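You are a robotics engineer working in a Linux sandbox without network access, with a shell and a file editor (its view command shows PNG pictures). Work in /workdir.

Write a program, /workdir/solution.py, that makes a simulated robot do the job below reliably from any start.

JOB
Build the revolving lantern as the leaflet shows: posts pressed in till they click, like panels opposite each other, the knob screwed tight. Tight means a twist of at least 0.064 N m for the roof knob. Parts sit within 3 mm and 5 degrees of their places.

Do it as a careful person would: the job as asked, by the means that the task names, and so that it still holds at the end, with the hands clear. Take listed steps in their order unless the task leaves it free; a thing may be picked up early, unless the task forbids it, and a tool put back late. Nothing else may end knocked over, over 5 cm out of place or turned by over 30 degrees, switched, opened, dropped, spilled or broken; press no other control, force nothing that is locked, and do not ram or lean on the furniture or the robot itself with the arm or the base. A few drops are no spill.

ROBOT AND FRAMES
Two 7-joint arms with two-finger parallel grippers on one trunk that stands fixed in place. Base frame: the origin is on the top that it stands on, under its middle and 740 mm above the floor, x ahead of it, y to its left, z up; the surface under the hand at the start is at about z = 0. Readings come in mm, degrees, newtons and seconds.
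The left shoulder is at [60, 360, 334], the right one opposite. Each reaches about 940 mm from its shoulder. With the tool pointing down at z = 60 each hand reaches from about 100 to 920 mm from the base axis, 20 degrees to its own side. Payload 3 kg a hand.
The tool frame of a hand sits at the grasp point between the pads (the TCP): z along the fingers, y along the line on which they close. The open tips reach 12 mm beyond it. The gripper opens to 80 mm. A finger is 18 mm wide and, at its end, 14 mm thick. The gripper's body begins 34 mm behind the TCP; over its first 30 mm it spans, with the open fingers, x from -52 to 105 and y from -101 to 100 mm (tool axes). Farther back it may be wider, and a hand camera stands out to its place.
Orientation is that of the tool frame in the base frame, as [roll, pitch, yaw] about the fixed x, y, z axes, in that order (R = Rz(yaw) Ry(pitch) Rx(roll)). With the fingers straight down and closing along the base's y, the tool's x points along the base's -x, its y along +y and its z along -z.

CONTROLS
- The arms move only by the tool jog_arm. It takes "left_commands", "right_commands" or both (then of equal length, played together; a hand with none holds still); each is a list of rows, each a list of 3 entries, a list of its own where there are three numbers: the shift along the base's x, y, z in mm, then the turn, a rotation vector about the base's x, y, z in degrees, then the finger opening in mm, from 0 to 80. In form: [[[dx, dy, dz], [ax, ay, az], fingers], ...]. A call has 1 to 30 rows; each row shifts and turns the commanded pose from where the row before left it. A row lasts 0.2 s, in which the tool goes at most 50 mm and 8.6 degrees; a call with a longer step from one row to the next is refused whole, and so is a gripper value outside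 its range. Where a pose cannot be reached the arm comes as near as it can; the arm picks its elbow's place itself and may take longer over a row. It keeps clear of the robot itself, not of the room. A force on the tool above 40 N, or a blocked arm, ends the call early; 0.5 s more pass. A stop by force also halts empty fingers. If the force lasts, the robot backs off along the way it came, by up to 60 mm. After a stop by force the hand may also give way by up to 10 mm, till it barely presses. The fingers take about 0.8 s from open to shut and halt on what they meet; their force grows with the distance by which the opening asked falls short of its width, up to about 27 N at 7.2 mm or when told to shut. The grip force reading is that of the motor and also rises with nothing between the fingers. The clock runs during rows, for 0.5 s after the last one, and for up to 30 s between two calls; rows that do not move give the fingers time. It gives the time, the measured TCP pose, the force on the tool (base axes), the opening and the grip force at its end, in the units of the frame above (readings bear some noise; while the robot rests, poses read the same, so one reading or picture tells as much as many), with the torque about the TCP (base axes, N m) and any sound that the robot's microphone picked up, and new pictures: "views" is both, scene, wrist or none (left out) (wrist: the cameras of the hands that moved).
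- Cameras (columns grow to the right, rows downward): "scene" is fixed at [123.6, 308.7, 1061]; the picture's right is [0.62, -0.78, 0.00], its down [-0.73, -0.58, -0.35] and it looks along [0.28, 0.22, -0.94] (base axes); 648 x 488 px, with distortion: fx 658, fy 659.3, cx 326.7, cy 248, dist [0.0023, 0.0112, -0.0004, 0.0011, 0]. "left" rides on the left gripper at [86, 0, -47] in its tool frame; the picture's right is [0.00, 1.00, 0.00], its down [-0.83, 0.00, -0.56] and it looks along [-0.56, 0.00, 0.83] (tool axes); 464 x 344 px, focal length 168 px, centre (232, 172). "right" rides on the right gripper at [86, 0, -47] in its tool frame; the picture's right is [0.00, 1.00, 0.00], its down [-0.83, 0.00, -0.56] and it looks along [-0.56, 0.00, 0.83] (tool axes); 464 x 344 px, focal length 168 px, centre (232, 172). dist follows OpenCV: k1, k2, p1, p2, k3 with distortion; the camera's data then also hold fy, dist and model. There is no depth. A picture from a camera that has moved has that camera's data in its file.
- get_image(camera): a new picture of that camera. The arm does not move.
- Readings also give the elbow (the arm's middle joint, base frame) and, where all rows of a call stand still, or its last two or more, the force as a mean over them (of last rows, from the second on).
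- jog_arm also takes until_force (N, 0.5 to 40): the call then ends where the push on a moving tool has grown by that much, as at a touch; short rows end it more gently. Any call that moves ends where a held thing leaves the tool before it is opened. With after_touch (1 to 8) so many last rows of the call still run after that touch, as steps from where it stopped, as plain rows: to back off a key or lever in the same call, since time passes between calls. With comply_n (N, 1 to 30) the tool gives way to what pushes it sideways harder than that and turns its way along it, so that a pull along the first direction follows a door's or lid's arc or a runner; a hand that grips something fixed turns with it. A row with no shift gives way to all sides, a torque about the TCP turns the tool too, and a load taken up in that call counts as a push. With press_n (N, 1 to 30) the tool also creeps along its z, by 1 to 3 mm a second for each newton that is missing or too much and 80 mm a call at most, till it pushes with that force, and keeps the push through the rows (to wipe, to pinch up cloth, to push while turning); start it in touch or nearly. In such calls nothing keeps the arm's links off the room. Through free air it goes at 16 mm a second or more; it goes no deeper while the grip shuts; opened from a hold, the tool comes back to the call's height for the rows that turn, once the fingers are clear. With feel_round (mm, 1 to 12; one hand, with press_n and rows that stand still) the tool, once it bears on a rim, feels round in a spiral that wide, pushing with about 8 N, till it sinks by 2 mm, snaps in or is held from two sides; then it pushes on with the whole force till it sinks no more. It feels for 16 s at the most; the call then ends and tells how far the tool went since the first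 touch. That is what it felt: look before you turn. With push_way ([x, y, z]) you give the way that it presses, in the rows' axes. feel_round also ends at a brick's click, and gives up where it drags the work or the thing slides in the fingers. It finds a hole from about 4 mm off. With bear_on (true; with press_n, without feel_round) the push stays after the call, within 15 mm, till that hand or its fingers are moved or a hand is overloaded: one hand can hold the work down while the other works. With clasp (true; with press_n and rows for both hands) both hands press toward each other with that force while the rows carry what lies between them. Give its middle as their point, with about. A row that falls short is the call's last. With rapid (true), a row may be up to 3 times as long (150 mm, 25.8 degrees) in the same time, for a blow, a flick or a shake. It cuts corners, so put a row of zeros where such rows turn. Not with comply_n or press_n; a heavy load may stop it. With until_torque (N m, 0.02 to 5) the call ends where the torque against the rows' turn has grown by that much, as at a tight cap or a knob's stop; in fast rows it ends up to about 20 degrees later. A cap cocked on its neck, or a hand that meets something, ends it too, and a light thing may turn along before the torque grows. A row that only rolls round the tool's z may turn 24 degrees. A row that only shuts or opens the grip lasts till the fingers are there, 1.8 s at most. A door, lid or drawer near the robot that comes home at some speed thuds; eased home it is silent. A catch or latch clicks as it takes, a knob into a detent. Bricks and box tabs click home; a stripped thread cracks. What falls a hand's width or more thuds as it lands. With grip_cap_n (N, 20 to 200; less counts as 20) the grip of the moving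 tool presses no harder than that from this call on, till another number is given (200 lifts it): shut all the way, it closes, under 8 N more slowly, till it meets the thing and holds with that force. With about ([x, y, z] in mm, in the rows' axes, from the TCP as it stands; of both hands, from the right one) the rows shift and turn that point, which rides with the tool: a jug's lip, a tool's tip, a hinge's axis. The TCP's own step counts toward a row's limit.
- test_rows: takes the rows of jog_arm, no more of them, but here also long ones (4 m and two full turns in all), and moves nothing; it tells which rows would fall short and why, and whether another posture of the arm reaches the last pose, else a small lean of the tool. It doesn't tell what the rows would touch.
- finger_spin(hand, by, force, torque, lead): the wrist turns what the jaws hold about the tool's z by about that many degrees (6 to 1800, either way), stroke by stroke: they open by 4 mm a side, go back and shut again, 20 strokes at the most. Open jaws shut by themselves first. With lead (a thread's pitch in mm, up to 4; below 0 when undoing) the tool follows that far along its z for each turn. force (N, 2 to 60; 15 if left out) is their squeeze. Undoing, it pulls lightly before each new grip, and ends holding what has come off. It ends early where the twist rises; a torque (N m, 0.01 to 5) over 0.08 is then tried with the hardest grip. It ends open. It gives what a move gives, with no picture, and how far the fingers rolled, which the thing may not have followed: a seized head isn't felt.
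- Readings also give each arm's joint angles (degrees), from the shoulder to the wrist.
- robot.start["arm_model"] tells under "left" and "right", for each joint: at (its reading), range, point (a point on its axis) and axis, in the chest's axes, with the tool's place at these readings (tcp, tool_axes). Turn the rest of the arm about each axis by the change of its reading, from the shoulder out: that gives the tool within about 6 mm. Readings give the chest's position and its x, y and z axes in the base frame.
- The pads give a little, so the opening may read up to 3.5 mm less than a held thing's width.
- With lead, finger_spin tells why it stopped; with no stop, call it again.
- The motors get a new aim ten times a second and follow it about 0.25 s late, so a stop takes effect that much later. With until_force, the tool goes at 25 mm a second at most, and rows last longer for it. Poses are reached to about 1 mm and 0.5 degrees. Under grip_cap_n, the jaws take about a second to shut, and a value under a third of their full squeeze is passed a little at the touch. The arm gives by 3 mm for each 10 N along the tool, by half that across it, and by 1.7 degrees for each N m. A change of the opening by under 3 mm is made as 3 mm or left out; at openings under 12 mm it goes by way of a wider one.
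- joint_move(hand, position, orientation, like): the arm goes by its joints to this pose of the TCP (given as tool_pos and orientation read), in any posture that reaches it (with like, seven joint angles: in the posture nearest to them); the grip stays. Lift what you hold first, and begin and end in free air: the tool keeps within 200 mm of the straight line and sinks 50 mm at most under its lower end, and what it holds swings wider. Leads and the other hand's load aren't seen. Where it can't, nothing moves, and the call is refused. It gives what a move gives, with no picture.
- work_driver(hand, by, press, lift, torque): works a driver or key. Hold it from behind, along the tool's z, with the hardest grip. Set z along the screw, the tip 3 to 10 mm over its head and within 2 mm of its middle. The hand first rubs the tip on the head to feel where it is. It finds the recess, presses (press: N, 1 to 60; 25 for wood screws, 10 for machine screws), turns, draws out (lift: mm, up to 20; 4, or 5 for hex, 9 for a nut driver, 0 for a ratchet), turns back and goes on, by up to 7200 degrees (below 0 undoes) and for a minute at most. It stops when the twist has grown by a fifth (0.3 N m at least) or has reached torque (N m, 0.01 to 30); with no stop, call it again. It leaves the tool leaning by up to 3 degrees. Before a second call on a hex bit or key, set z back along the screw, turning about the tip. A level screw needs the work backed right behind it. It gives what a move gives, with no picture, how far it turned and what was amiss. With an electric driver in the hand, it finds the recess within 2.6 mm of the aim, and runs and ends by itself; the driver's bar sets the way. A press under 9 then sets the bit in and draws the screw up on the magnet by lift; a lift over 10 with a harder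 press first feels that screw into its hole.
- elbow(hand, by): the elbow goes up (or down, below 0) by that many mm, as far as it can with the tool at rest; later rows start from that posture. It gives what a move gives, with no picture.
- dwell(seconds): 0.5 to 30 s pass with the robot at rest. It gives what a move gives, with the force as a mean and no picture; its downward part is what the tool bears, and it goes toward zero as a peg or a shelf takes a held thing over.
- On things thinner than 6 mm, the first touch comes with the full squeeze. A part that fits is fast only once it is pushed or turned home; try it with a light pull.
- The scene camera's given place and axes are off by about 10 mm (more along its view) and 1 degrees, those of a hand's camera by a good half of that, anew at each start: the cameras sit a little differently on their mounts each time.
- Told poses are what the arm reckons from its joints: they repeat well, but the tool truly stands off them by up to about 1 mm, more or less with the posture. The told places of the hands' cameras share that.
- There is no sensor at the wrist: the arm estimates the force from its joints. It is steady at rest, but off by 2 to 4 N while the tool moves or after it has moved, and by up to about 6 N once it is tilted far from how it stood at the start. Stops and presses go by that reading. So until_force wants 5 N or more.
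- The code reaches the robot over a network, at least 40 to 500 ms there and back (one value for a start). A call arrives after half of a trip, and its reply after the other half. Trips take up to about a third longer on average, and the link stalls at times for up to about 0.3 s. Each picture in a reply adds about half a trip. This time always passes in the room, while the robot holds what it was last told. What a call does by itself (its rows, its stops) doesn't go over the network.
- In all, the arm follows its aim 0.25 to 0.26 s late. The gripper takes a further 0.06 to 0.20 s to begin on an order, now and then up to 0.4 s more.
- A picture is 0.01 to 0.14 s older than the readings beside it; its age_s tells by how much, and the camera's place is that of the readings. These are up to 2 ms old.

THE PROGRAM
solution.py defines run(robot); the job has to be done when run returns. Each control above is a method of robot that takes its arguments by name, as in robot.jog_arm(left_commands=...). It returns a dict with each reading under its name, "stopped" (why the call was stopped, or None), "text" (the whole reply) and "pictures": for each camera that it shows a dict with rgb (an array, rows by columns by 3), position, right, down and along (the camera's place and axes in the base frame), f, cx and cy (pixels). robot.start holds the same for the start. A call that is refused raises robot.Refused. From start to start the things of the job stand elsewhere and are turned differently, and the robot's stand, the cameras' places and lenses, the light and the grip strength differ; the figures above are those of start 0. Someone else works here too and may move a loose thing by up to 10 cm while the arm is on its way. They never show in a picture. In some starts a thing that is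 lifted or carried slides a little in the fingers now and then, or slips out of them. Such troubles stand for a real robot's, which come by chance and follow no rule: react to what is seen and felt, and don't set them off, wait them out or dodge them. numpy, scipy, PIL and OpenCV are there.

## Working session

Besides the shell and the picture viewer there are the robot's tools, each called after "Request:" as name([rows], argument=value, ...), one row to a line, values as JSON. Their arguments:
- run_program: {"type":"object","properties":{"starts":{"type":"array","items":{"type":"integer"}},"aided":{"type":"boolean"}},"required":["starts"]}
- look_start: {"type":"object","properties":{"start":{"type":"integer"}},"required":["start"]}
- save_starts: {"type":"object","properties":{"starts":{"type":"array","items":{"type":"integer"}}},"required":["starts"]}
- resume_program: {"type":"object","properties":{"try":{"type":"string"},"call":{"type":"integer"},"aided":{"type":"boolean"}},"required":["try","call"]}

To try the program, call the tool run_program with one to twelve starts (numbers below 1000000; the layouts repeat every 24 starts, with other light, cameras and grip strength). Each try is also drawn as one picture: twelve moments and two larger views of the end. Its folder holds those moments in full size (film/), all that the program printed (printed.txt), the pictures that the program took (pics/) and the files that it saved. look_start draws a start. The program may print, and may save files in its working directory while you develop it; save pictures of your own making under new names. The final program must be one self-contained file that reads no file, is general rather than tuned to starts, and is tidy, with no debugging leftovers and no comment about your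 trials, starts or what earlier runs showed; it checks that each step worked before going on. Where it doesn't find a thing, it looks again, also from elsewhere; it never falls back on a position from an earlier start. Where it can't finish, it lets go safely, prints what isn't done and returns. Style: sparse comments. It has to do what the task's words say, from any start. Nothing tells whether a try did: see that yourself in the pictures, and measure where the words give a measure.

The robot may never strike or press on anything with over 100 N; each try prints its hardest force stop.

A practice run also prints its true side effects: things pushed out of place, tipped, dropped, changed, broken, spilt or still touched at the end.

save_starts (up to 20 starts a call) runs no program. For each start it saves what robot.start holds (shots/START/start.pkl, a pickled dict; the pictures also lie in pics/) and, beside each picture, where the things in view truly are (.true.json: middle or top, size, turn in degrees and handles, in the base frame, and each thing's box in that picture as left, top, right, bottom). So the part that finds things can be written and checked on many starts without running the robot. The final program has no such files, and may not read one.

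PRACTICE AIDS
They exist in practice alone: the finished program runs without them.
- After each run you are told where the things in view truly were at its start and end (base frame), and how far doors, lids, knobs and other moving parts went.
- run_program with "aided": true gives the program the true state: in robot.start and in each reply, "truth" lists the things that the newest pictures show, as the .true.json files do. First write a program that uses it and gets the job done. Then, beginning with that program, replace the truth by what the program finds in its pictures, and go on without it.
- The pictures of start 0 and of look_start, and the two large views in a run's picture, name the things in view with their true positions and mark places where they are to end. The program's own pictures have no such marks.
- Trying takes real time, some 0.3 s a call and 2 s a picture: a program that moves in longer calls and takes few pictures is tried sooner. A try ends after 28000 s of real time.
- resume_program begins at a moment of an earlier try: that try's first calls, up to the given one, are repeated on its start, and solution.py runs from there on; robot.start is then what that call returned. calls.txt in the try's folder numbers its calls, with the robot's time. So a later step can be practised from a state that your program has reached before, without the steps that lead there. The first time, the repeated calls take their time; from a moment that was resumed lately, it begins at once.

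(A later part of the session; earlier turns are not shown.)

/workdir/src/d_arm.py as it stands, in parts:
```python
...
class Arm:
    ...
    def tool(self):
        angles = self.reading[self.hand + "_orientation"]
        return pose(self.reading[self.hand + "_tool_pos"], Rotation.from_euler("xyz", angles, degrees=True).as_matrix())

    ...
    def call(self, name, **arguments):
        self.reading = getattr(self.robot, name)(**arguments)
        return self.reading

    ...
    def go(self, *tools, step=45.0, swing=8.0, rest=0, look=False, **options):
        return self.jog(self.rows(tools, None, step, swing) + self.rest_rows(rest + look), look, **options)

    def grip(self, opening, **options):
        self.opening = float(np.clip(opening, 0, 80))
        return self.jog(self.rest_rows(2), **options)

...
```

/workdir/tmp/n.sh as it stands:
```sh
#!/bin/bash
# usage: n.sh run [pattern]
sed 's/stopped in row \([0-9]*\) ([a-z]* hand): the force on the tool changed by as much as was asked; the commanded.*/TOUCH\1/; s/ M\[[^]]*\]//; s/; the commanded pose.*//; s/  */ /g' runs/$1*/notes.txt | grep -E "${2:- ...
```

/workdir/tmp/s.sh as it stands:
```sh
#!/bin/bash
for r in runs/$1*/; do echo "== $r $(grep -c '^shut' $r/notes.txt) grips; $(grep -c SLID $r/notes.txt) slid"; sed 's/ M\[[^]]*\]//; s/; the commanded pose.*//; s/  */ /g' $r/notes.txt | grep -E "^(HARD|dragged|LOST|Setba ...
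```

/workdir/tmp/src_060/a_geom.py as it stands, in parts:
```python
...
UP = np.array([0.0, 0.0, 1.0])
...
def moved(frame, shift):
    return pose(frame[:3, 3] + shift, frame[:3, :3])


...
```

Request:
run_program(starts=[72,73,74,75,76,77,78,79,80,81,82,83], aided=true)

```text
start 72: the program ran to its end; ended at 1380 s after 691 calls; force stops 0; side effects: none; picture: runs/064_start72/film.png
truly, at the start (base frame, mm): lantern base middle [344.0, 285.0, 11.0], turned -150.0 degrees; red lantern panel middle [450.0, 713.0, 59.0], turned -71.0 degrees; yellow lantern panel middle [526.0, 739.0, 59.0], turned -71.0 degrees; red lantern panel middle [488.0, 726.0, 59.0], turned -71.0 degrees; yellow lantern panel middle [564.0, 752.0, 59.0], turned -71.0 degrees; round lamp middle [315.0, 811.0, 12.0], turned -50.0 degrees; brass spindle middle [162.0, 666.0, 56.0], turned -85.0 degrees; picture drum middle [491.0, 307.0, 29.0], turned 103.0 degrees; top frame middle [219.0, 514.0, 6.0], turned 68.0 degrees; lantern roof middle [443.0, 513.0, 36.0], turned -94.0 degrees; grooved post middle [342.0, 680.0, 75.0], turned -85.0 degrees; grooved post middle [297.0, 677.0, 75.0], turned -85.0 degrees; grooved post middle [252.0, 673.0, 75.0], turned -85.0 degrees; grooved post middle [207.0, 669.0, 75.0], turned -85.0 degrees; roof knob middle [259.0, 748.0, 13.0], turned 168.0 degrees; feed guide middle [421.0, 55.0, 46.0], turned -90.0 degrees
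truly, at the end (base frame, mm): lantern base middle [421.0, 276.0, 11.0], turned -149.0 degrees; yellow lantern panel middle [375.0, 248.0, 76.0], turned -59.0 degrees; red lantern panel middle [393.0, 322.0, 76.0], turned 31.0 degrees; top frame middle [421.0, 276.0, 138.0], turned 31.0 degrees; lantern roof middle [421.0, 276.0, 172.0], turned -147.0 degrees; grooved post middle [439.0, 350.0, 78.0], turned -58.0 degrees; grooved post middle [347.0, 295.0, 78.0], turned -59.0 degrees; grooved post middle [402.0, 202.0, 78.0], turned -59.0 degrees; roof knob middle [421.0, 276.0, 215.0], turned -63.0 degrees

start 73: the program ran to its end; ended at 1327 s after 676 calls; force stops 0; side effects: none; picture: runs/064_start73/film.png
truly, at the start (base frame, mm): lantern base middle [326.0, -86.0, 11.0], turned -101.0 degrees; red lantern panel middle [421.0, 395.0, 59.0], turned -94.0 degrees; yellow lantern panel middle [501.0, 390.0, 59.0], turned -94.0 degrees; red lantern panel middle [461.0, 392.0, 59.0], turned -94.0 degrees; yellow lantern panel middle [541.0, 387.0, 59.0], turned -94.0 degrees; round lamp middle [300.0, 362.0, 12.0], turned 163.0 degrees; brass spindle middle [261.0, 274.0, 56.0], turned -89.0 degrees; picture drum middle [493.0, -48.0, 29.0], turned 36.0 degrees; top frame middle [139.0, 59.0, 6.0], turned 178.0 degrees; lantern roof middle [447.0, 99.0, 36.0], turned -101.0 degrees; grooved post middle [441.0, 275.0, 75.0], turned -89.0 degrees; grooved post middle [396.0, 275.0, 75.0], turned -89.0 degrees; grooved post middle [351.0, 275.0, 75.0], turned -89.0 degrees; grooved post middle [306.0, 274.0, 75.0], turned -89.0 degrees; roof knob middle [325.0, 189.0, 13.0], turned -175.0 degrees; lantern leaflet middle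 [651.0, 8.0, 133.0], turned -88.0 degrees
truly, at the end (base frame, mm): lantern base middle [326.0, -85.0, 11.0], turned -102.0 degrees; red lantern panel middle [274.0, -74.0, 76.0], turned -102.0 degrees; red lantern panel middle [380.0, -96.0, 76.0], turned -102.0 degrees; yellow lantern panel middle [338.0, -32.0, 76.0], turned -11.0 degrees; top frame middle [326.0, -85.0, 138.0], turned 168.0 degrees; lantern roof middle [326.0, -85.0, 172.0], turned -101.0 degrees; grooved post middle [284.0, -21.0, 78.0], turned 168.0 degrees; grooved post middle [390.0, -43.0, 78.0], turned 79.0 degrees; grooved post middle [263.0, -127.0, 78.0], turned -102.0 degrees; grooved post middle [369.0, -149.0, 78.0], turned 78.0 degrees; roof knob middle [326.0, -85.0, 215.0], turned 57.0 degrees

start 74: the program ran to its end; ended at 1545 s after 866 calls; force stops 0; side effects: none; picture: runs/064_start74/film.png
truly, at the start (base frame, mm): lantern base middle [240.0, -70.0, 11.0], turned 135.0 degrees; red lantern panel middle [403.0, 442.0, 59.0], turned -102.0 degrees; yellow lantern panel middle [481.0, 425.0, 59.0], turned -102.0 degrees; red lantern panel middle [442.0, 433.0, 59.0], turned -102.0 degrees; yellow lantern panel middle [521.0, 417.0, 59.0], turned -102.0 degrees; round lamp middle [260.0, 417.0, 12.0], turned -75.0 degrees; brass spindle middle [249.0, 337.0, 56.0], turned -90.0 degrees; picture drum middle [462.0, -105.0, 29.0], turned 117.0 degrees; top frame middle [141.0, 154.0, 6.0], turned -96.0 degrees; lantern roof middle [430.0, 135.0, 36.0], turned -87.0 degrees; grooved post middle [429.0, 336.0, 75.0], turned -90.0 degrees; grooved post middle [384.0, 336.0, 75.0], turned -90.0 degrees; grooved post middle [339.0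, 336.0, 75.0], turned -90.0 degrees; grooved post middle [294.0, 337.0, 75.0], turned -90.0 degrees; roof knob middle [486.0, 250.0, 13.0], turned -43.0 degrees; lantern leaflet middle [635.0, 135.0, 133.0], turned -90.0 degrees
truly, at the end (base frame, mm): lantern base middle [241.0, -71.0, 11.0], turned 135.0 degrees; red lantern panel middle [202.0, -33.0, 76.0], turned -135.0 degrees; top frame middle [241.0, -71.0, 138.0], turned -46.0 degrees; lantern roof middle [241.0, -72.0, 172.0], turned -135.0 degrees; grooved post middle [164.0, -70.0, 78.0], turned -135.0 degrees; grooved post middle [241.0, 6.0, 78.0], turned -46.0 degrees; roof knob middle [241.0, -72.0, 215.0], turned -93.0 degrees

start 75: the program ran to its end; ended at 511 s after 256 calls; force stops 0; side effects: none; picture: runs/064_start75/film.png
truly, at the start (base frame, mm): lantern base middle [241.0, -12.0, 11.0], turned -99.0 degrees; red lantern panel middle [375.0, 475.0, 59.0], turned -82.0 degrees; yellow lantern panel middle [454.0, 486.0, 59.0], turned -82.0 degrees; red lantern panel middle [415.0, 481.0, 59.0], turned -82.0 degrees; yellow lantern panel middle [494.0, 492.0, 59.0], turned -82.0 degrees; round lamp middle [162.0, 435.0, 12.0], turned -45.0 degrees; brass spindle middle [238.0, 354.0, 56.0], turned -89.0 degrees; picture drum middle [413.0, 24.0, 29.0], turned 158.0 degrees; top frame middle [210.0, 216.0, 6.0], turned 0.0 degrees; lantern roof middle [386.0, 194.0, 36.0], turned 174.0 degrees; grooved post middle [418.0, 357.0, 75.0], turned -89.0 degrees; grooved post middle [373.0, 356.0, 75.0], turned -89.0 degrees; grooved post middle [328.0, 355.0, 75.0], turned -89.0 degrees; grooved post middle [283.0, 354.0, 75.0], turned -89.0 degrees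; roof knob middle [319.0, 421.0, 13.0], turned -117.0 degrees; lantern leaflet middle [629.0, 195.0, 133.0], turned -94.0 degrees
truly, at the end (base frame, mm): lantern base middle [242.0, -12.0, 11.0], turned -99.0 degrees; red lantern panel middle [375.0, 475.0, 59.0], turned -82.0 degrees; yellow lantern panel middle [454.0, 486.0, 59.0], turned -82.0 degrees; red lantern panel middle [415.0, 481.0, 59.0], turned -82.0 degrees; yellow lantern panel middle [494.0, 492.0, 59.0], turned -82.0 degrees; round lamp middle [241.0, -13.0, 26.0], turned -171.0 degrees; brass spindle middle [238.0, 354.0, 56.0], turned -89.0 degrees; picture drum middle [413.0, 24.0, 29.0], turned 158.0 degrees; top frame middle [210.0, 216.0, 6.0], turned 0.0 degrees; lantern roof middle [386.0, 194.0, 36.0], turned 174.0 degrees; grooved post middle [418.0, 357.0, 75.0], turned -89.0 degrees; grooved post middle [373.0, 356.0, 75.0], turned -89.0 degrees; grooved post middle [328.0, 355.0, 75.0], turned -89.0 degrees; grooved post middle [283.0, 354.0, 75.0], turned -89.0 degrees; roof knob middle [319.0, 421.0, 13.0], turned -117.0 degrees

start 76: the program ran to its end; ended at 1541 s after 684 calls; force stops 0; side effects: none; picture: runs/064_start76/film.png
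truly, at the start (base frame, mm): lantern base middle [228.0, -90.0, 11.0], turned 80.0 degrees; red lantern panel middle [364.0, 398.0, 59.0], turned -111.0 degrees; yellow lantern panel middle [438.0, 369.0, 59.0], turned -111.0 degrees; red lantern panel middle [401.0, 384.0, 59.0], turned -111.0 degrees; yellow lantern panel middle [476.0, 354.0, 59.0], turned -111.0 degrees; round lamp middle [157.0, 253.0, 12.0], turned 99.0 degrees; brass spindle middle [240.0, 260.0, 56.0], turned -90.0 degrees; picture drum middle [393.0, -173.0, 29.0], turned 87.0 degrees; top frame middle [202.0, 116.0, 6.0], turned 107.0 degrees; lantern roof middle [425.0, 16.0, 36.0], turned -165.0 degrees; grooved post middle [420.0, 260.0, 75.0], turned -90.0 degrees; grooved post middle [375.0, 260.0, 75.0], turned -90.0 degrees; grooved post middle [330.0, 260.0, 75.0], turned -90.0 degrees; grooved post middle [285.0, 260.0, 75.0], turned -90.0 degrees; roof knob middle [378.0, 186.0, 13.0], turned -149.0 degrees; lantern leaflet middle [647.0, 81.0, 133.0], turned -91.0 degrees
truly, at the end (base frame, mm): lantern base middle [228.0, -90.0, 11.0], turned 80.0 degrees; yellow lantern panel middle [175.0, -81.0, 76.0], turned -100.0 degrees; top frame middle [229.0, -91.0, 138.0], turned 170.0 degrees; lantern roof middle [229.0, -91.0, 172.0], turned -99.0 degrees; grooved post middle [184.0, -28.0, 78.0], turned 170.0 degrees; grooved post middle [165.0, -134.0, 78.0], turned 170.0 degrees; grooved post middle [291.0, -47.0, 78.0], turned 80.0 degrees; roof knob middle [229.0, -91.0, 215.0], turned 180.0 degrees

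start 77: the program ran to its end; ended at 1244 s after 680 calls; force stops 0; side effects: none; picture: runs/064_start77/film.png
truly, at the start (base frame, mm): lantern base middle [214.0, -11.0, 11.0], turned -74.0 degrees; red lantern panel middle [398.0, 473.0, 59.0], turned -87.0 degrees; yellow lantern panel middle [478.0, 477.0, 59.0], turned -87.0 degrees; red lantern panel middle [438.0, 475.0, 59.0], turned -87.0 degrees; yellow lantern panel middle [518.0, 479.0, 59.0], turned -87.0 degrees; round lamp middle [165.0, 451.0, 12.0], turned -175.0 degrees; brass spindle middle [285.0, 380.0, 56.0], turned -97.0 degrees; picture drum middle [331.0, 245.0, 29.0], turned -149.0 degrees; top frame middle [190.0, 222.0, 6.0], turned -162.0 degrees; lantern roof middle [460.0, 233.0, 36.0], turned 2.0 degrees; grooved post middle [463.0, 357.0, 75.0], turned -97.0 degrees; grooved post middle [419.0, 363.0, 75.0], turned -97.0 degrees; grooved post middle [374.0, 369.0, 75.0], turned -97.0 degrees; grooved post middle [329.0, 375.0, 75.0], turned -97.0 degrees; roof knob middle [241.0, 484.0, 13.0], turned 167.0 degrees; lantern leaflet middle [649.0, 99.0, 133.0], turned -91.0 degrees
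truly, at the end (base frame, mm): lantern base middle [214.0, -11.0, 11.0], turned -74.0 degrees; red lantern panel middle [200.0, 40.0, 76.0], turned -164.0 degrees; yellow lantern panel middle [266.0, 3.0, 76.0], turned -74.0 degrees; top frame middle [214.0, -11.0, 138.0], turned 15.0 degrees; lantern roof middle [215.0, -11.0, 172.0], turned 16.0 degrees; grooved post middle [281.0, -49.0, 78.0], turned 106.0 degrees; grooved post middle [252.0, 55.0, 78.0], turned -164.0 degrees; grooved post middle [148.0, 26.0, 78.0], turned -74.0 degrees; roof knob middle [215.0, -11.0, 215.0], turned 28.0 degrees

start 78: the program ran to its end; ended at 1207 s after 661 calls; force stops 0; side effects: none; picture: runs/064_start78/film.png
truly, at the start (base frame, mm): lantern base middle [306.0, -74.0, 11.0], turned -85.0 degrees; red lantern panel middle [462.0, 373.0, 59.0], turned -86.0 degrees; yellow lantern panel middle [542.0, 378.0, 59.0], turned -86.0 degrees; red lantern panel middle [502.0, 376.0, 59.0], turned -86.0 degrees; yellow lantern panel middle [582.0, 381.0, 59.0], turned -86.0 degrees; round lamp middle [257.0, 339.0, 12.0], turned -40.0 degrees; brass spindle middle [248.0, 265.0, 56.0], turned -97.0 degrees; picture drum middle [472.0, -116.0, 29.0], turned 94.0 degrees; top frame middle [189.0, 113.0, 6.0], turned -110.0 degrees; lantern roof middle [426.0, 95.0, 36.0], turned -90.0 degrees; grooved post middle [427.0, 244.0, 75.0], turned -97.0 degrees; grooved post middle [382.0, 249.0, 75.0], turned -97.0 degrees; grooved post middle [338.0, 254.0, 75.0], turned -97.0 degrees; grooved post middle [293.0, 259.0, 75.0], turned -97.0 degrees; roof knob middle [281.0, 429.0, 13.0], turned -29.0 degrees; panel holder middle [520.0,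 377.0, 11.0], turned -86.0 degrees
truly, at the end (base frame, mm): lantern base middle [306.0, -74.0, 11.0], turned -85.0 degrees; yellow lantern panel middle [253.0, -79.0, 76.0], turned -85.0 degrees; top frame middle [306.0, -74.0, 138.0], turned -176.0 degrees; lantern roof middle [306.0, -74.0, 172.0], turned 96.0 degrees; grooved post middle [247.0, -25.0, 78.0], turned -85.0 degrees; grooved post middle [257.0, -132.0, 78.0], turned 95.0 degrees; grooved post middle [355.0, -15.0, 78.0], turned 5.0 degrees; roof knob middle [306.0, -74.0, 215.0], turned -137.0 degrees

start 79: the program ran to its end; ended at 623 s after 258 calls; force stops 1, the hardest at 40 N; side effects: none; picture: runs/064_start79/film.png
truly, at the start (base frame, mm): lantern base middle [182.0, 47.0, 11.0], turned -151.0 degrees; red lantern panel middle [346.0, 468.0, 59.0], turned -73.0 degrees; yellow lantern panel middle [422.0, 492.0, 59.0], turned -73.0 degrees; red lantern panel middle [384.0, 480.0, 59.0], turned -73.0 degrees; yellow lantern panel middle [461.0, 503.0, 59.0], turned -73.0 degrees; round lamp middle [523.0, 404.0, 12.0], turned 99.0 degrees; brass spindle middle [240.0, 360.0, 56.0], turned -90.0 degrees; picture drum middle [380.0, -59.0, 29.0], turned -116.0 degrees; top frame middle [256.0, 245.0, 6.0], turned -93.0 degrees; lantern roof middle [423.0, 164.0, 36.0], turned 79.0 degrees; grooved post middle [420.0, 360.0, 75.0], turned -90.0 degrees; grooved post middle [375.0, 360.0, 75.0], turned -90.0 degrees; grooved post middle [330.0, 360.0, 75.0], turned -90.0 degrees; grooved post middle [285.0, 360.0, 75.0], turned -90.0 degrees; lantern leaflet middle [631.0, 136.0, 133.0], turned -93.0 degrees; panel holder middle [401.0, 485.0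, 11.0], turned -73.0 degrees
truly, at the end (base frame, mm): lantern base middle [177.0, -35.0, 11.0], turned -153.0 degrees; red lantern panel middle [346.0, 468.0, 59.0], turned -73.0 degrees; yellow lantern panel middle [422.0, 492.0, 59.0], turned -73.0 degrees; red lantern panel middle [384.0, 480.0, 59.0], turned -73.0 degrees; yellow lantern panel middle [461.0, 503.0, 59.0], turned -73.0 degrees; round lamp middle [176.0, -35.0, 26.0], turned -114.0 degrees; brass spindle middle [240.0, 360.0, 56.0], turned -90.0 degrees; picture drum middle [380.0, -59.0, 29.0], turned -116.0 degrees; top frame middle [256.0, 245.0, 6.0], turned -93.0 degrees; lantern roof middle [423.0, 164.0, 36.0], turned 79.0 degrees; grooved post middle [420.0, 360.0, 75.0], turned -90.0 degrees; grooved post middle [375.0, 360.0, 75.0], turned -90.0 degrees; grooved post middle [330.0, 360.0, 75.0], turned -90.0 degrees; grooved post middle [285.0, 360.0, 75.0], turned -90.0 degrees; roof knob middle [161.0, 427.0, 13.0], turned 155.0 degrees

start 80: the program ran to its end; ended at 1670 s after 1241 calls; force stops 1, the hardest at 40 N; side effects: none; picture: runs/064_start80/film.png
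truly, at the start (base frame, mm): lantern base middle [292.0, 107.0, 11.0], turned 95.0 degrees; red lantern panel middle [246.0, 593.0, 59.0], turned -93.0 degrees; yellow lantern panel middle [326.0, 588.0, 59.0], turned -93.0 degrees; red lantern panel middle [286.0, 590.0, 59.0], turned -93.0 degrees; yellow lantern panel middle [366.0, 586.0, 59.0], turned -93.0 degrees; round lamp middle [199.0, 473.0, 12.0], turned 167.0 degrees; brass spindle middle [304.0, 482.0, 56.0], turned -94.0 degrees; picture drum middle [454.0, 146.0, 29.0], turned 160.0 degrees; top frame middle [245.0, 339.0, 6.0], turned 5.0 degrees; lantern roof middle [447.0, 341.0, 36.0], turned -89.0 degrees; grooved post middle [483.0, 468.0, 75.0], turned -94.0 degrees; grooved post middle [439.0, 471.0, 75.0], turned -94.0 degrees; grooved post middle [394.0, 475.0, 75.0], turned -94.0 degrees; grooved post middle [349.0, 478.0, 75.0], turned -94.0 degrees; post holder middle [394.0, 475.0, 10.0], turned 86.0 degrees; panel holder middle [304.0, 589.0, 11.0], turned -93.0 degrees
truly, at the end (base frame, mm): lantern base middle [397.0, 142.0, 11.0], turned 96.0 degrees; red lantern panel middle [403.0, 88.0, 76.0], turned 6.0 degrees; yellow lantern panel middle [343.0, 135.0, 76.0], turned 96.0 degrees; top frame middle [396.0, 142.0, 138.0], turned -84.0 degrees; lantern roof middle [396.0, 142.0, 172.0], turned -173.0 degrees; grooved post middle [337.0, 190.0, 78.0], turned -84.0 degrees; grooved post middle [349.0, 82.0, 78.0], turned 96.0 degrees; roof knob middle [396.0, 142.0, 215.0], turned -112.0 degrees

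start 81: the program ran to its end; ended at 1247 s after 659 calls; force stops 0; side effects: none; picture: runs/064_start81/film.png
truly, at the start (base frame, mm): lantern base middle [198.0, -58.0, 11.0], turned 99.0 degrees; red lantern panel middle [353.0, 376.0, 59.0], turned -87.0 degrees; yellow lantern panel middle [433.0, 379.0, 59.0], turned -87.0 degrees; red lantern panel middle [393.0, 378.0, 59.0], turned -87.0 degrees; yellow lantern panel middle [473.0, 381.0, 59.0], turned -87.0 degrees; round lamp middle [606.0, 338.0, 12.0], turned 20.0 degrees; brass spindle middle [320.0, 250.0, 56.0], turned -85.0 degrees; picture drum middle [387.0, -91.0, 29.0], turned 6.0 degrees; top frame middle [143.0, 132.0, 6.0], turned -14.0 degrees; lantern roof middle [411.0, 89.0, 36.0], turned 166.0 degrees; grooved post middle [499.0, 267.0, 75.0], turned -85.0 degrees; grooved post middle [454.0, 263.0, 75.0], turned -85.0 degrees; grooved post middle [409.0, 258.0, 75.0], turned -85.0 degrees; grooved post middle [365.0, 254.0, 75.0], turned -85.0 degrees; roof knob middle [213.0, 393.0, 13.0], turned 41.0 degrees; lantern leaflet middle [647.0, 54.0, 133.0], turned -88.0 degrees
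truly, at the end (base frame, mm): lantern base middle [197.0, -59.0, 11.0], turned 99.0 degrees; red lantern panel middle [189.0, -6.0, 76.0], turned -171.0 degrees; top frame middle [197.0, -58.0, 138.0], turned 9.0 degrees; lantern roof middle [197.0, -58.0, 172.0], turned 100.0 degrees; grooved post middle [242.0, 3.0, 78.0], turned 99.0 degrees; grooved post middle [135.0, -14.0, 78.0], turned -81.0 degrees; roof knob middle [197.0, -58.0, 215.0], turned -145.0 degrees

start 82: the program ran to its end; ended at 1337 s after 703 calls; force stops 0; side effects: none; picture: runs/064_start82/film.png
truly, at the start (base frame, mm): lantern base middle [245.0, -61.0, 11.0], turned -159.0 degrees; red lantern panel middle [443.0, 326.0, 59.0], turned -60.0 degrees; yellow lantern panel middle [512.0, 367.0, 59.0], turned -60.0 degrees; red lantern panel middle [478.0, 346.0, 59.0], turned -60.0 degrees; yellow lantern panel middle [547.0, 387.0, 59.0], turned -60.0 degrees; round lamp middle [246.0, 377.0, 12.0], turned -139.0 degrees; brass spindle middle [188.0, 271.0, 56.0], turned -91.0 degrees; picture drum middle [412.0, -72.0, 29.0], turned 36.0 degrees; top frame middle [275.0, 120.0, 6.0], turned -90.0 degrees; lantern roof middle [444.0, 120.0, 36.0], turned 15.0 degrees; grooved post middle [368.0, 268.0, 75.0], turned -91.0 degrees; grooved post middle [323.0, 269.0, 75.0], turned -91.0 degrees; grooved post middle [278.0, 270.0, 75.0], turned -91.0 degrees; grooved post middle [233.0, 270.0, 75.0], turned -91.0 degrees; roof knob middle [107.0, 141.0, 13.0], turned -144.0 degrees; lantern leaflet middle [654.0, 42.0, 133.0], turned -89.0 degrees
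truly, at the end (base frame, mm): lantern base middle [246.0, -60.0, 11.0], turned -159.0 degrees; top frame middle [246.0, -60.0, 138.0], turned -70.0 degrees; lantern roof middle [246.0, -60.0, 172.0], turned -159.0 degrees; grooved post middle [176.0, -29.0, 78.0], turned -69.0 degrees; grooved post middle [277.0, 9.0, 78.0], turned -159.0 degrees; roof knob middle [246.0, -60.0, 215.0], turned -95.0 degrees

start 83: the program ran to its end; ended at 1288 s after 672 calls; force stops 0; side effects: none; picture: runs/064_start83/film.png
truly, at the start (base frame, mm): lantern base middle [219.0, -39.0, 11.0], turned 179.0 degrees; red lantern panel middle [470.0, 326.0, 59.0], turned -88.0 degrees; yellow lantern panel middle [550.0, 329.0, 59.0], turned -88.0 degrees; red lantern panel middle [510.0, 327.0, 59.0], turned -88.0 degrees; yellow lantern panel middle [590.0, 330.0, 59.0], turned -88.0 degrees; round lamp middle [493.0, 425.0, 12.0], turned -30.0 degrees; brass spindle middle [233.0, 282.0, 56.0], turned -97.0 degrees; picture drum middle [394.0, -115.0, 29.0], turned -150.0 degrees; top frame middle [213.0, 127.0, 6.0], turned -92.0 degrees; lantern roof middle [446.0, 50.0, 36.0], turned 73.0 degrees; grooved post middle [412.0, 260.0, 75.0], turned -97.0 degrees; grooved post middle [367.0, 266.0, 75.0], turned -97.0 degrees; grooved post middle [323.0, 271.0, 75.0], turned -97.0 degrees; grooved post middle [278.0, 276.0, 75.0], turned -97.0 degrees; roof knob middle [234.0, 424.0, 13.0], turned 133.0 degrees; lantern leaflet middle [656.0, 53.0, 133.0], turned -90.0 degrees
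truly, at the end (base frame, mm): lantern base middle [219.0, -39.0, 11.0], turned 179.0 degrees; red lantern panel middle [221.0, 15.0, 76.0], turned 179.0 degrees; yellow lantern panel middle [274.0, -40.0, 76.0], turned -91.0 degrees; top frame middle [220.0, -38.0, 138.0], turned 178.0 degrees; lantern roof middle [220.0, -38.0, 172.0], turned 177.0 degrees; grooved post middle [275.0, 14.0, 78.0], turned -92.0 degrees; grooved post middle [167.0, 17.0, 78.0], turned -91.0 degrees; grooved post middle [272.0, -94.0, 78.0], turned -91.0 degrees; roof knob middle [220.0, -38.0, 215.0], turned 110.0 degrees
```

```bash
cd /workdir; sed -i 's/JOINT|short/JOINT|REROUTE|short/' tmp/s.sh; tmp/s.sh 064 140
```

```text
== runs/064_start72/ 18 grips; 1 slid
found drum [158.93 774.56 29. ] 0.00
dragged [76.02 -8.83 0. ] r t298 [441.4 239. 27.8] F[ 0.1 -1.6 0.5] gap 49.9/30 
found base [419.67 275.5 0. ] 0.00
MISS lamp 10.98
LOST frame l t945 [269.9 496.3 17. ] F[ 2.3 -0.4 -0.6] gap 0.0/24 
Setback: the frame is not in the fingers
found frame [156.9 508.74 0. ] 0.00
found knob [259.06 747.2 12.81] 91.99
found knob [421.16 524.78 18. ] 0.00
knob 0.96 [-0.63 0.19 0.51]
DONE
doubts []
== runs/064_start73/ 16 grips; 0 slid
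found knob [325.82 189.56 12.77] 91.99
found knob [420.97 104.62 18. ] 0.00
knob 0.93 [-0.31 0.15 0.69]
DONE
doubts []
== runs/064_start74/ 18 grips; 2 slid
Setback: there is no way to bring the spindle to its place
found spindle [248.26 337.13 53.95] 1.36
Setback: the spindle could not be reached: the left hand was stopped over the spindle
found spindle [248.51 337.24 54.56] 0.99
Setback: there is no way to bring the spindle to its place
found spindle [248.49 337.27 55.29] 0.92
Setback: there is no way to bring the spindle to its place
found spindle [247.9 337.11 53.81] 1.60
Setback: the post could not be reached: the left hand was stopped over the post
found post [293.77 337.25 69.99] 179.44
Setback: there is no way to bring the post to its place
found post [293.8 337.4 74.44] 0.51
found knob [486.22 250.8 12.79] 91.99
LOST knob r t1160 [395.2 109.5 189.6] F[ 1.2 0.7 -0.3] gap 0.0/30 heard: thud | stopped in row 28 (right hand): the held thing left the tool
Setback: the knob is not in the fingers
found knob [472.65 172.72 12.76] 92.01
found knob [384.64 94.8 12.75] 92.01
found knob [279.07 167.43 18. ] 0.00
LOST knob r t1302 [278.6 167.2 136.2] F[ 0. -1.8 -1. ] gap 0.0/30 stopped in row 4 (right hand): the held thing left the tool
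Setback: the knob is not in the fingers
found knob [278.94 166.14 18. ] 0.00
knob 0.83 [ 0.69 -0.93 0.69]
DONE
doubts []
== runs/064_start75/ 1 grips; 0 slid
Setback: there is no way to bring the spindle to its place
found spindle [237.56 352.24 54.3 ] 1.41
Setback: there is no way to bring the spindle to its place
found spindle [238.22 353.21 55.21] 0.69
Setback: there is no way to bring the spindle to its place
found spindle [237.87 352.36 55.12] 1.38
Setback: there is no way to bring the spindle to its place
found spindle [238. 352.4 54.88] 1.79
Setback: there is no way to bring the spindle to its place
found spindle [237.74 352.68 55.44] 1.26
Setback: there is no way to bring the spindle to its place
found spindle [238.01 352.62 55.58] 1.17
Setback: there is no way to bring the spindle to its place
found spindle [237.76 353.1 55.05] 1.01
Setback: there is no way to bring the spindle to its place
<run_path>.Failed: the spindle could not be fitted: there is no way to bring the spindle to its place
doubts []
== runs/064_start76/ 17 grips; 2 slid
Setback: the roof could not be reached: the roof is not where it was
found roof [388.55 51.03 0. ] 0.00
found knob [378.38 186.41 12.78] 91.99
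found knob [356.06 101.7 18. ] 0.00
knob 0.91 [-0.05 0.69 0.6 ]
DONE
doubts []
== runs/064_start77/ 17 grips; 1 slid
found knob [241.36 484.25 12.82] 91.99
found knob [384.5 156.02 12.73] 92.01
found knob [395.2 144.03 18. ] 0.00
knob 0.91 [-0.16 0.14 -0.1 ]
DONE
doubts []
== runs/064_start78/ 17 grips; 0 slid
found knob [279.92 428.73 12.8 ] 92.00
found knob [444.28 110.84 18. ] 0.00
knob 0.84 [ 0.03 -0.16 0.15]
DONE
doubts []
== runs/064_start79/ 1 grips; 1 slid
HARD jog_arm t202 right [162. 83. 34.] ['stopped in row 9 (right hand): the force on the tool passed its limit at 40 N (the readings are fro
Setback: the base could not be reached: the right hand was stopped over the base
found base [177.21 -35.23 0. ] 0.00
Setback: there is no way to bring the spindle to its place
found spindle [240.56 359.97 55.48] 0.72
Setback: there is no way to bring the spindle to its place
found spindle [240.54 359.76 55.36] 0.46
Setback: there is no way to bring the spindle to its place
found spindle [240.35 360.02 54.65] 0.53
Setback: there is no way to bring the spindle to its place
found spindle [240.59 359.69 54.79] 0.46
Setback: there is no way to bring the spindle to its place
found spindle [240.52 360.05 55.09] 0.33
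Setback: there is no way to bring the spindle to its place
found spindle [240.75 359.78 55.23] 0.38
Setback: there is no way to bring the spindle to its place
found spindle [240.5 359.9 54.91] 0.52
Setback: there is no way to bring the spindle to its place
<run_path>.Failed: the spindle could not be fitted: there is no way to bring the spindle to its place
doubts []
== runs/064_start80/ 21 grips; 1 slid
found drum [509.16 -43.78 29. ] 0.00
HARD jog_arm t254 right [295. 150. 28.] ['stopped in row 2 (right hand): the force on the tool passed its limit at 40 N (the readings are fr
dragged [104.07 37.01 0. ] r t254 [294.9 150.5 28.1] F[-0.5 1.3 1.6] gap 49.8/33 stopped in row 2 (right hand): the force on the tool passed
found base [298.33 107.4 0. ] 0.00
dragged [97.67 36.6 0. ] r t300 [391.6 185.7 27.3] F[-1. 0. 0.2] gap 49.8/33 
found base [395.68 142.64 0. ] 0.00
short l t365 [202.5 473.8 129. ] F[0.4 1. 0.1] gap 52.1/0 left hand out of reach, approached as far as the arm can: row 1 (row 1: the arm wo
Setback: the lamp could not be reached: the left hand could not get to [203. 474. 80.]
JOINT MOVE left hand would fall short: row 2 (row 2: the arm would meet the robot's body; short by 177.0 mm and 0.0 degrees; another posture
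found lamp [198.68 471.6 12. ] 0.00
found knob [ 64.71 583.39 12.8 ] 92.00
found knob [495.52 586.23 12.78] 92.01
found knob [192.56 74.07 18. ] 0.00
MISS knob 11.18
knob 0.90 [ 0.45 -0.18 0.55]
DONE
doubts []
== runs/064_start81/ 15 grips; 1 slid
MISS lamp 10.51
Setback: the frame could not be reached: the frame is not where it was
found frame [211.21 145.77 0. ] 0.00
found knob [213.7 393.12 12.75] 92.00
found knob [404.64 15.88 18. ] 0.00
knob 0.88 [0.26 1.23 0.57]
DONE
doubts []
== runs/064_start82/ 17 grips; 0 slid
found knob [107.03 142.08 12.8 ] 92.00
found knob [411.01 106.37 12.74] 92.01
found knob [408.1 110.32 18. ] 0.00
knob 0.87 [-0.07 0.49 -0. ]
DONE
doubts []
== runs/064_start83/ 16 grips; 0 slid
found knob [234.45 423.08 12.79] 92.00
found knob [417.53 102.44 12.75] 92.01
found knob [422.72 85.86 18. ] 0.00
knob 0.80 [-0.39 0.33 -0.19]
DONE
doubts []
```

```bash
cd /workdir; tmp/n.sh 064_start75 . 190 | grep -B9 -m1 "^Setback"; echo; tmp/n.sh 064_start74 . 190 | grep -E "^(==|  no|Setback|down|found)" | sed -n 1,34p; echo;  tmp/n.sh 064_start79 . 190 | grep -B7 -A8 -m1 "^HARD"; echo; tmp/n.sh 064_start80 . 190 | grep -B7 -A3 -m1 "^HARD"
```

```text
press l t224 [245.8 -19.6 42.3] F[-1.3 2.5 7.2] gap 32.7/31 
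 truth lantern base [242.0, -12.0, 11.0] -99.00 0 [0.0, 22.0]
 truth round lamp [241.0, -13.0, 26.0] -171.00 0 [14.0, 38.0]
#13 lantern [ 0.21 -0.39 -0.03 0. 0. 0.05] 0.98
#14 refit lamp [ 0.09 -0.97 0.18 -0. -0. -0. ] 0.92
seat lamp 0.92 [0.71 0.67 0.18] [ 0. -0. -0.]
posture left 91.36 [ 29. 34. 35. 116. -12. 84. 16.] [ 63. 29. 0. 116. 3. 82. 2.]
UNWOUND left 3.13 [ 62. -14. 2. 126. 1. 79. -1.] l t233 [252.8 -35.5 379.6] F[-1.2 2.8 1.4] gap 46.7/0 
posture left 48.18 [-94. 12. -60. 104. 7. 100. -8.] [-150. 7. 0. 104. 0. 100. -0.]
Setback: there is no way to bring the spindle to its place

== left 6.06 tilt 42 yaw -110 [0. 0.] 
down [-0.14 -0.36 0.03] l t199 [262.8 424. 25.5] F[-2.4 1.9 2.1] gap 52.1/0 
== left 0.00 tilt 42 yaw 25 [0. 0.] 
Setback: there is no way to bring the spindle to its place
found spindle [248.26 337.13 53.95] 1.36
== left 21.62 tilt 43 yaw 91 [0. 0.] 
down [ 25.89 0.01 -27.64] l t285 [250.1 333.1 145.3] F[-4.9 2.3 3.7] gap 26.2/0 left hand out of reach, approached as far as the arm can: row 3 (row 3: the arm would meet the robot's body; s
Setback: the spindle could not be reached: the left hand was stopped over the spindle
found spindle [248.51 337.24 54.56] 0.99
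Setback: there is no way to bring the spindle to its place
found spindle [248.49 337.27 55.29] 0.92
Setback: there is no way to bring the spindle to its place
found spindle [247.9 337.11 53.81] 1.60
== left 22.66 tilt 43 yaw 92 [ 0.26 -0.86] 
down [ 0.23 -0.17 -0.5 ] l t407 [249.2 333.3 107.8] F[-4.1 2.8 4.8] gap 25.9/0 
== left 0.00 tilt 44 yaw -155 [0. 0.] 
== left 1.85 tilt 12 yaw 50 [0. 0.] 
down [-0.17 -0.74 0.36] l t444 [ 462.2 -104. 39. ] F[-2.7 3.2 2.1] gap 76.3/0 
== left 0.85 tilt 12 yaw 5 [0. 0.] 
== left 0.98 tilt 0 yaw 179 [0. 0.] 
down [0.31 0.39 0.27] l t486 [428.5 336.7 114.2] F[-4.5 3.5 4.1] gap 36.0/0 
== left 0.00 tilt 0 yaw 135 [0. 0.] 
== left 11.50 tilt 10 yaw 179 [0. 0.] 
down [ 5.15 -0.39 -28.58] l t531 [294.1 337.1 149.4] F[-3.1 2.7 5.4] gap 36.0/0 left hand out of reach, approached as far as the arm can: row 4 (row 4: the arm would meet the robot's body; s
Setback: the post could not be reached: the left hand was stopped over the post
found post [293.77 337.25 69.99] 179.44
Setback: there is no way to bring the post to its place
found post [293.8 337.4 74.44] 0.51
== left 12.36 tilt 11 yaw -180 [0.46 0.78] 
down [ 0.33 -0.23 0.36] l t620 [293.6 336.8 119.6] F[-4.5 5.3 5.3] gap 36.2/0 
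== left 0.00 tilt 10 yaw 135 [0. 0.] 
== right 1.75 tilt 0 yaw -1 [0. 0.] 
down [ 0.23 -0.45 -0.24] r t697 [384.2 336.5 114.8] F[-0.7 -2. 2.1] gap 35.5/0 
== right 0.00 tilt 0 yaw -135 [0. 0.] 

stock knob [[0.86, 0.75, 91.99], [0.86, 0.75, 91.99]]
#4 align [-6.96 -2.57 2.45 0.04 -0.18 0.87 -5.36 1.2 -5.79 -0.19 -1.16 0.79 0. 0. 0. -0.11 0.14 -0.01 -0.16 -0.04 -0.08] 0.93
sites [228. -24.] -62.45 [228. -24.] -62.45
posture right 9.87 [ 58. 6. 14. 151. -4. 23. -138.] [ 73. 6. 0. 151. 0. 23. -141.]
== right 0.00 tilt 0 yaw 29 [0. 0.] 
#5 refit base [ 0.01 0.05 0.21 -0.01 0.01 -0. ] 0.98
#6 refit base [-0.03 0.26 0.12 -0.02 0.02 -0. ] 0.95
HARD jog_arm t202 right [162. 83. 34.] ['stopped in row 9 (right hand): the force on the tool passed its limit at 40 N (the readings are from after the stop)
down [ 0.24 0.35 -5.79] r t202 [162.1 83.2 33.9] F[-0.1 -0.6 0.3] gap 68.0/0 stopped in row 9 (right hand): the force on the tool passed its limit at 40 N (the readings are from after the st
Setback: the base could not be reached: the right hand was stopped over the base
posture right 17.11 [ 57. -9. 20. 143. 4. 46. -135.] [ 77. -8. 0. 143. 0. 46. -132.]
#7 search base [[0.92, 0.97, 0.0]] [177.21 -35.23 0. ]
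 truth lantern base [177.0, -35.0, 11.0] -153.00 0 [0.0, 22.0]
found base [177.21 -35.23 0. ] 0.00
posture right 9.44 [ 55. -5. 18. 154. -18. 24. -114.] [ 72. -5. 0. 154. -22. 24. -111.]
posture right 44.57 [-48. 12. -57. 103. 6. 100. -7.] [-100. 7. 0. 103. -0. 100. 0.]

sites [396. 144.] -57.77 [396. 144.] -57.77
posture right 18.86 [ 18. 12. 17. 130. -24. 32. -111.] [ 35. 12. 0. 130. -18. 31. -115.]
== right 0.00 tilt 0 yaw 5 [0. 0.] 
#8 refit base [-0.07 0. 0.08 -0.01 0.01 -0.03] 0.97
#9 refit base [ 0.1 -0.09 -0.04 -0.01 0.02 0.01] 0.93
down [ 0.33 0.37 -0.28] r t251 [288.5 148.6 28.1] F[0.3 2.1 0.7] gap 68.0/0 
shut r t253 [288.6 148.6 28.2] F[-1.1 1.9 0.4] gap 49.4/33 
HARD jog_arm t254 right [295. 150. 28.] ['stopped in row 2 (right hand): the force on the tool passed its limit at 40 N (the readings are from after the stop)
dragged [104.07 37.01 0. ] r t254 [294.9 150.5 28.1] F[-0.5 1.3 1.6] gap 49.8/33 stopped in row 2 (right hand): the force on the tool passed its limit at 40 N (the readings are from after th
posture right 66.72 [ 38. 28. 26. 124. -23. 32. -104.] [ 65. 25. 0. 125. 0. 30. -120.]
#10 search base [[0.89, 0.95, 0.0]] [298.33 107.4 -0. ]
```

```bash
cd /workdir && grep -n "" runs/064_start80/calls.txt | awk '$2>249 && $2<256'; cat > dev/e19.py <<'E'
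class Dev(Logged,Builder): pass
def run(robot):
    d=Dev(robot); arm=[a for a in d.arms if a.tool[2,3]<60][0]; home=arm.tool
    rng=np.random.default_rng(1)
    for k in range(48):
        mode=k%3; z=(0,2.5,9)[mode]
        arm.grip(68); arm.go(moved(arm.tool,(28.1-arm.tool[2,3])*UP),rest=1); arm.call('dwell',seconds=2); arm.grip(0)
        a=rng.uniform(0,6.28); goal=moved(home,np.array([25*np.cos(a),25*np.sin(a),z])); p=arm.tool
        if z: arm.go(moved(arm.tool,z*UP),step=3)
        arm.go(goal,step=8,rest=1,until_force=12,look=k<6)
        print(mode,(goal-p)[:2,3].round(),(arm.tool-p)[:3,3].round(1),arm.force,'%.1f'%arm.gap,(arm.reading['stopped'] or '')[11:75],[(t['centre'],t['tilt']) for t in arm.reading.get('truth',[]) if t['name']=='lantern base'],flush=True)
        if z: arm.go(moved(arm.tool,(28.1-arm.tool[2,3])*UP),step=3)
E
./mk e19
```

```text
103:103 250.7 s jog_arm
104:104 252.7 s jog_arm
105:105 253.9 s jog_arm
106:106 255.2 s jog_arm
```

Request:
resume_program(try="064_start80", call=104, aided=true)

```text
start 80: the program ran to its end; ended at 777 s after 304 calls; force stops 2, the hardest at 40 N; side effects: lt base is still touched; picture: runs/065_start80/film.png
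truly, at the start (base frame, mm): lantern base middle [292.0, 107.0, 11.0], turned 95.0 degrees; red lantern panel middle [246.0, 593.0, 59.0], turned -93.0 degrees; yellow lantern panel middle [326.0, 588.0, 59.0], turned -93.0 degrees; red lantern panel middle [286.0, 590.0, 59.0], turned -93.0 degrees; yellow lantern panel middle [366.0, 586.0, 59.0], turned -93.0 degrees; round lamp middle [199.0, 473.0, 12.0], turned 167.0 degrees; brass spindle middle [304.0, 482.0, 56.0], turned -94.0 degrees; picture drum middle [454.0, 146.0, 29.0], turned 160.0 degrees; top frame middle [245.0, 339.0, 6.0], turned 5.0 degrees; lantern roof middle [447.0, 341.0, 36.0], turned -89.0 degrees; grooved post middle [483.0, 468.0, 75.0], turned -94.0 degrees; grooved post middle [439.0, 471.0, 75.0], turned -94.0 degrees; grooved post middle [394.0, 475.0, 75.0], turned -94.0 degrees; grooved post middle [349.0, 478.0, 75.0], turned -94.0 degrees; post holder middle [394.0, 475.0, 10.0], turned 86.0 degrees; panel holder middle [304.0, 589.0, 11.0], turned -93.0 degrees
truly, at the end (base frame, mm): lantern base middle [293.0, 81.0, 11.0], turned 95.0 degrees; red lantern panel middle [246.0, 593.0, 59.0], turned -93.0 degrees; yellow lantern panel middle [326.0, 588.0, 59.0], turned -93.0 degrees; red lantern panel middle [286.0, 590.0, 59.0], turned -93.0 degrees; yellow lantern panel middle [366.0, 586.0, 59.0], turned -93.0 degrees; round lamp middle [199.0, 473.0, 12.0], turned 167.0 degrees; brass spindle middle [304.0, 482.0, 56.0], turned -94.0 degrees; picture drum middle [510.0, -44.0, 29.0], turned 170.0 degrees; top frame middle [245.0, 339.0, 6.0], turned 5.0 degrees; lantern roof middle [447.0, 341.0, 36.0], turned -89.0 degrees; grooved post middle [483.0, 468.0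, 75.0], turned -94.0 degrees; grooved post middle [439.0, 471.0, 75.0], turned -94.0 degrees; grooved post middle [394.0, 475.0, 75.0], turned -94.0 degrees; grooved post middle [349.0, 478.0, 75.0], turned -94.0 degrees; bronze bush middle [305.0, -50.0, 11.0], turned -90.0 degrees; bronze bush middle [235.0, -50.0, 11.0], turned -90.0 degrees
11.0], 0)]
1 [9. 7.] [8.  6.7 3.3] [ 0.2  0.6 -2.8] 49.4  [([291.0, 131.0, 14.0], 0)]
2 [  2. -50.] [  2.7 -49.3  10.4] [-1.1  0.9 -2.1] 49.8  [([293.0, 81.0, 21.0], 0)]
0 [-4. 49.] [-0.7 10.6 -0.1] [-1.4  1.8  0.4] 49.8 row 3 (right hand): the force on the tool changed by as much as  [([292.0, 92.0, 11.0], 0)]
1 [-24.  17.] [-24.3  17.3   3.3] [ 1.   0.8 -2.2] 49.4  [([268.0, 108.0, 15.0], 0)]
2 [50. -5.] [49.9 -5.6  9.3] [-0.5  0.3 -1.9] 49.4  [([318.0, 103.0, 20.0], 0)]
0 [-0. -3.] [-0.4 -2.8 -0.3] [-1.4  2.5  3.1] 49.4  [([317.0, 100.0, 11.0], 0)]
1 [-28. -18.] [-27.7 -17.9   4.2] [-1.6 -0.1 -1.7] 49.8  [([289.0, 82.0, 15.0], 1)]
2 [-20.  18.] [-20.1  18.    8.5] [ 0.2  0.4 -3.6] 49.4  [([269.0, 100.0, 20.0], 0)]
0 [20. 31.] [19.8 30.4  0.5] [-0.8 -0.8 -0.4] 49.8  [([289.0, 131.0, 12.0], 0)]
1 [17. -3.] [17.1 -3.5  1.5] [-1.9  0.3 -4.2] 49.4  [([306.0, 127.0, 13.0], 0)]
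2 [ 11. -26.] [ 11.4 -26.6   9.2] [-0.7 -1.8 -2.8] 49.4  [([318.0, 101.0, 20.0], 0)]
0 [-50.   3.] [-49.7   2.8   0.5] [0.  0.  0.1] 49.8  [([268.0, 104.0, 12.0], 0)]
1 [44. 19.] [43.5 19.7  4.2] [ 0.2 -0.1 -4. ] 49.8  [([312.0, 123.0, 16.0], 0)]
2 [-36. -35.] [-35.9 -35.    9.9] [-0.6 -0.5 -4. ] 49.8  [([276.0, 88.0, 21.0], 0)]
0 [22. -6.] [22.1 -6.5  0.2] [-1.1 -0.3  1.8] 49.4  [([297.0, 81.0, 11.0], 0)]
1 [-23.   8.] [-22.9   8.5   3.7] [-1.4  0.9 -1.7] 49.4  [([274.0, 90.0, 15.0], 0)]
2 [41.  3.] [41.3  4.   8.6] [-0.8  0.8 -2.3] 49.4  [([315.0, 94.0, 20.0], 0)]
0 [ 2. 18.] [ 1.9 18.1 -0.4] [0.7 0.  1.5] 49.4  [([317.0, 112.0, 11.0], 0)]
1 [-49. -11.] [-49.  -11.3   2.3] [ 0.3  0.  -3. ] 49.4  [([268.0, 102.0, 13.0], 0)]
2 [ 1. 12.] [ 0.1 12.2  9.7] [ 0.1  0.5 -2.8] 49.8  [([268.0, 113.0, 21.0], 0)]
0 [48.  3.] [14.6  0.4 -0.5] [0.6 1.  0.4] 49.8 row 3 (right hand): the force on the tool passed its limit at 40 [([283.0, 113.0, 11.0], 0)]
1 [ -5. -27.] [ -4.3 -25.9   3.5] [-2.3  0.7 -1.8] 49.4  [([278.0, 87.0, 11.0], 0)]
2 [30. -1.] [30.8 -1.4 10.6] [-0.8  1.8 -2.2] 49.8  [([309.0, 86.0, 22.0], 0)]
0 [-37.   6.] [-36.8   6.5  -0.1] [1.3 0.5 0.6] 49.8  [([272.0, 92.0, 11.0], 0)]
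1 [20. 39.] [19.8 39.3  3.8] [ 0.3 -0.1 -2.4] 49.4  [([292.0, 132.0, 15.0], 0)]
2 [ 15. -47.] [ 13.5 -46.4  10.4] [-0.1 -0.4 -1.4] 49.8  [([305.0, 85.0, 21.0], 0)]
0 [-37.  20.] [-37.1  20.   -0.2] [ 0.  -1.4  4.2] 49.8  [([268.0, 105.0, 11.0], 0)]
1 [-0. -1.] [ 0.1 -0.1  3.4] [-0.6 -0.1 -2.9] 49.8  [([268.0, 105.0, 15.0], 0)]
2 [ 25. -24.] [ 24.7 -23.9   8.6] [-0.2  0.3 -1.9] 49.8  [([293.0, 81.0, 19.0], 1)]
```

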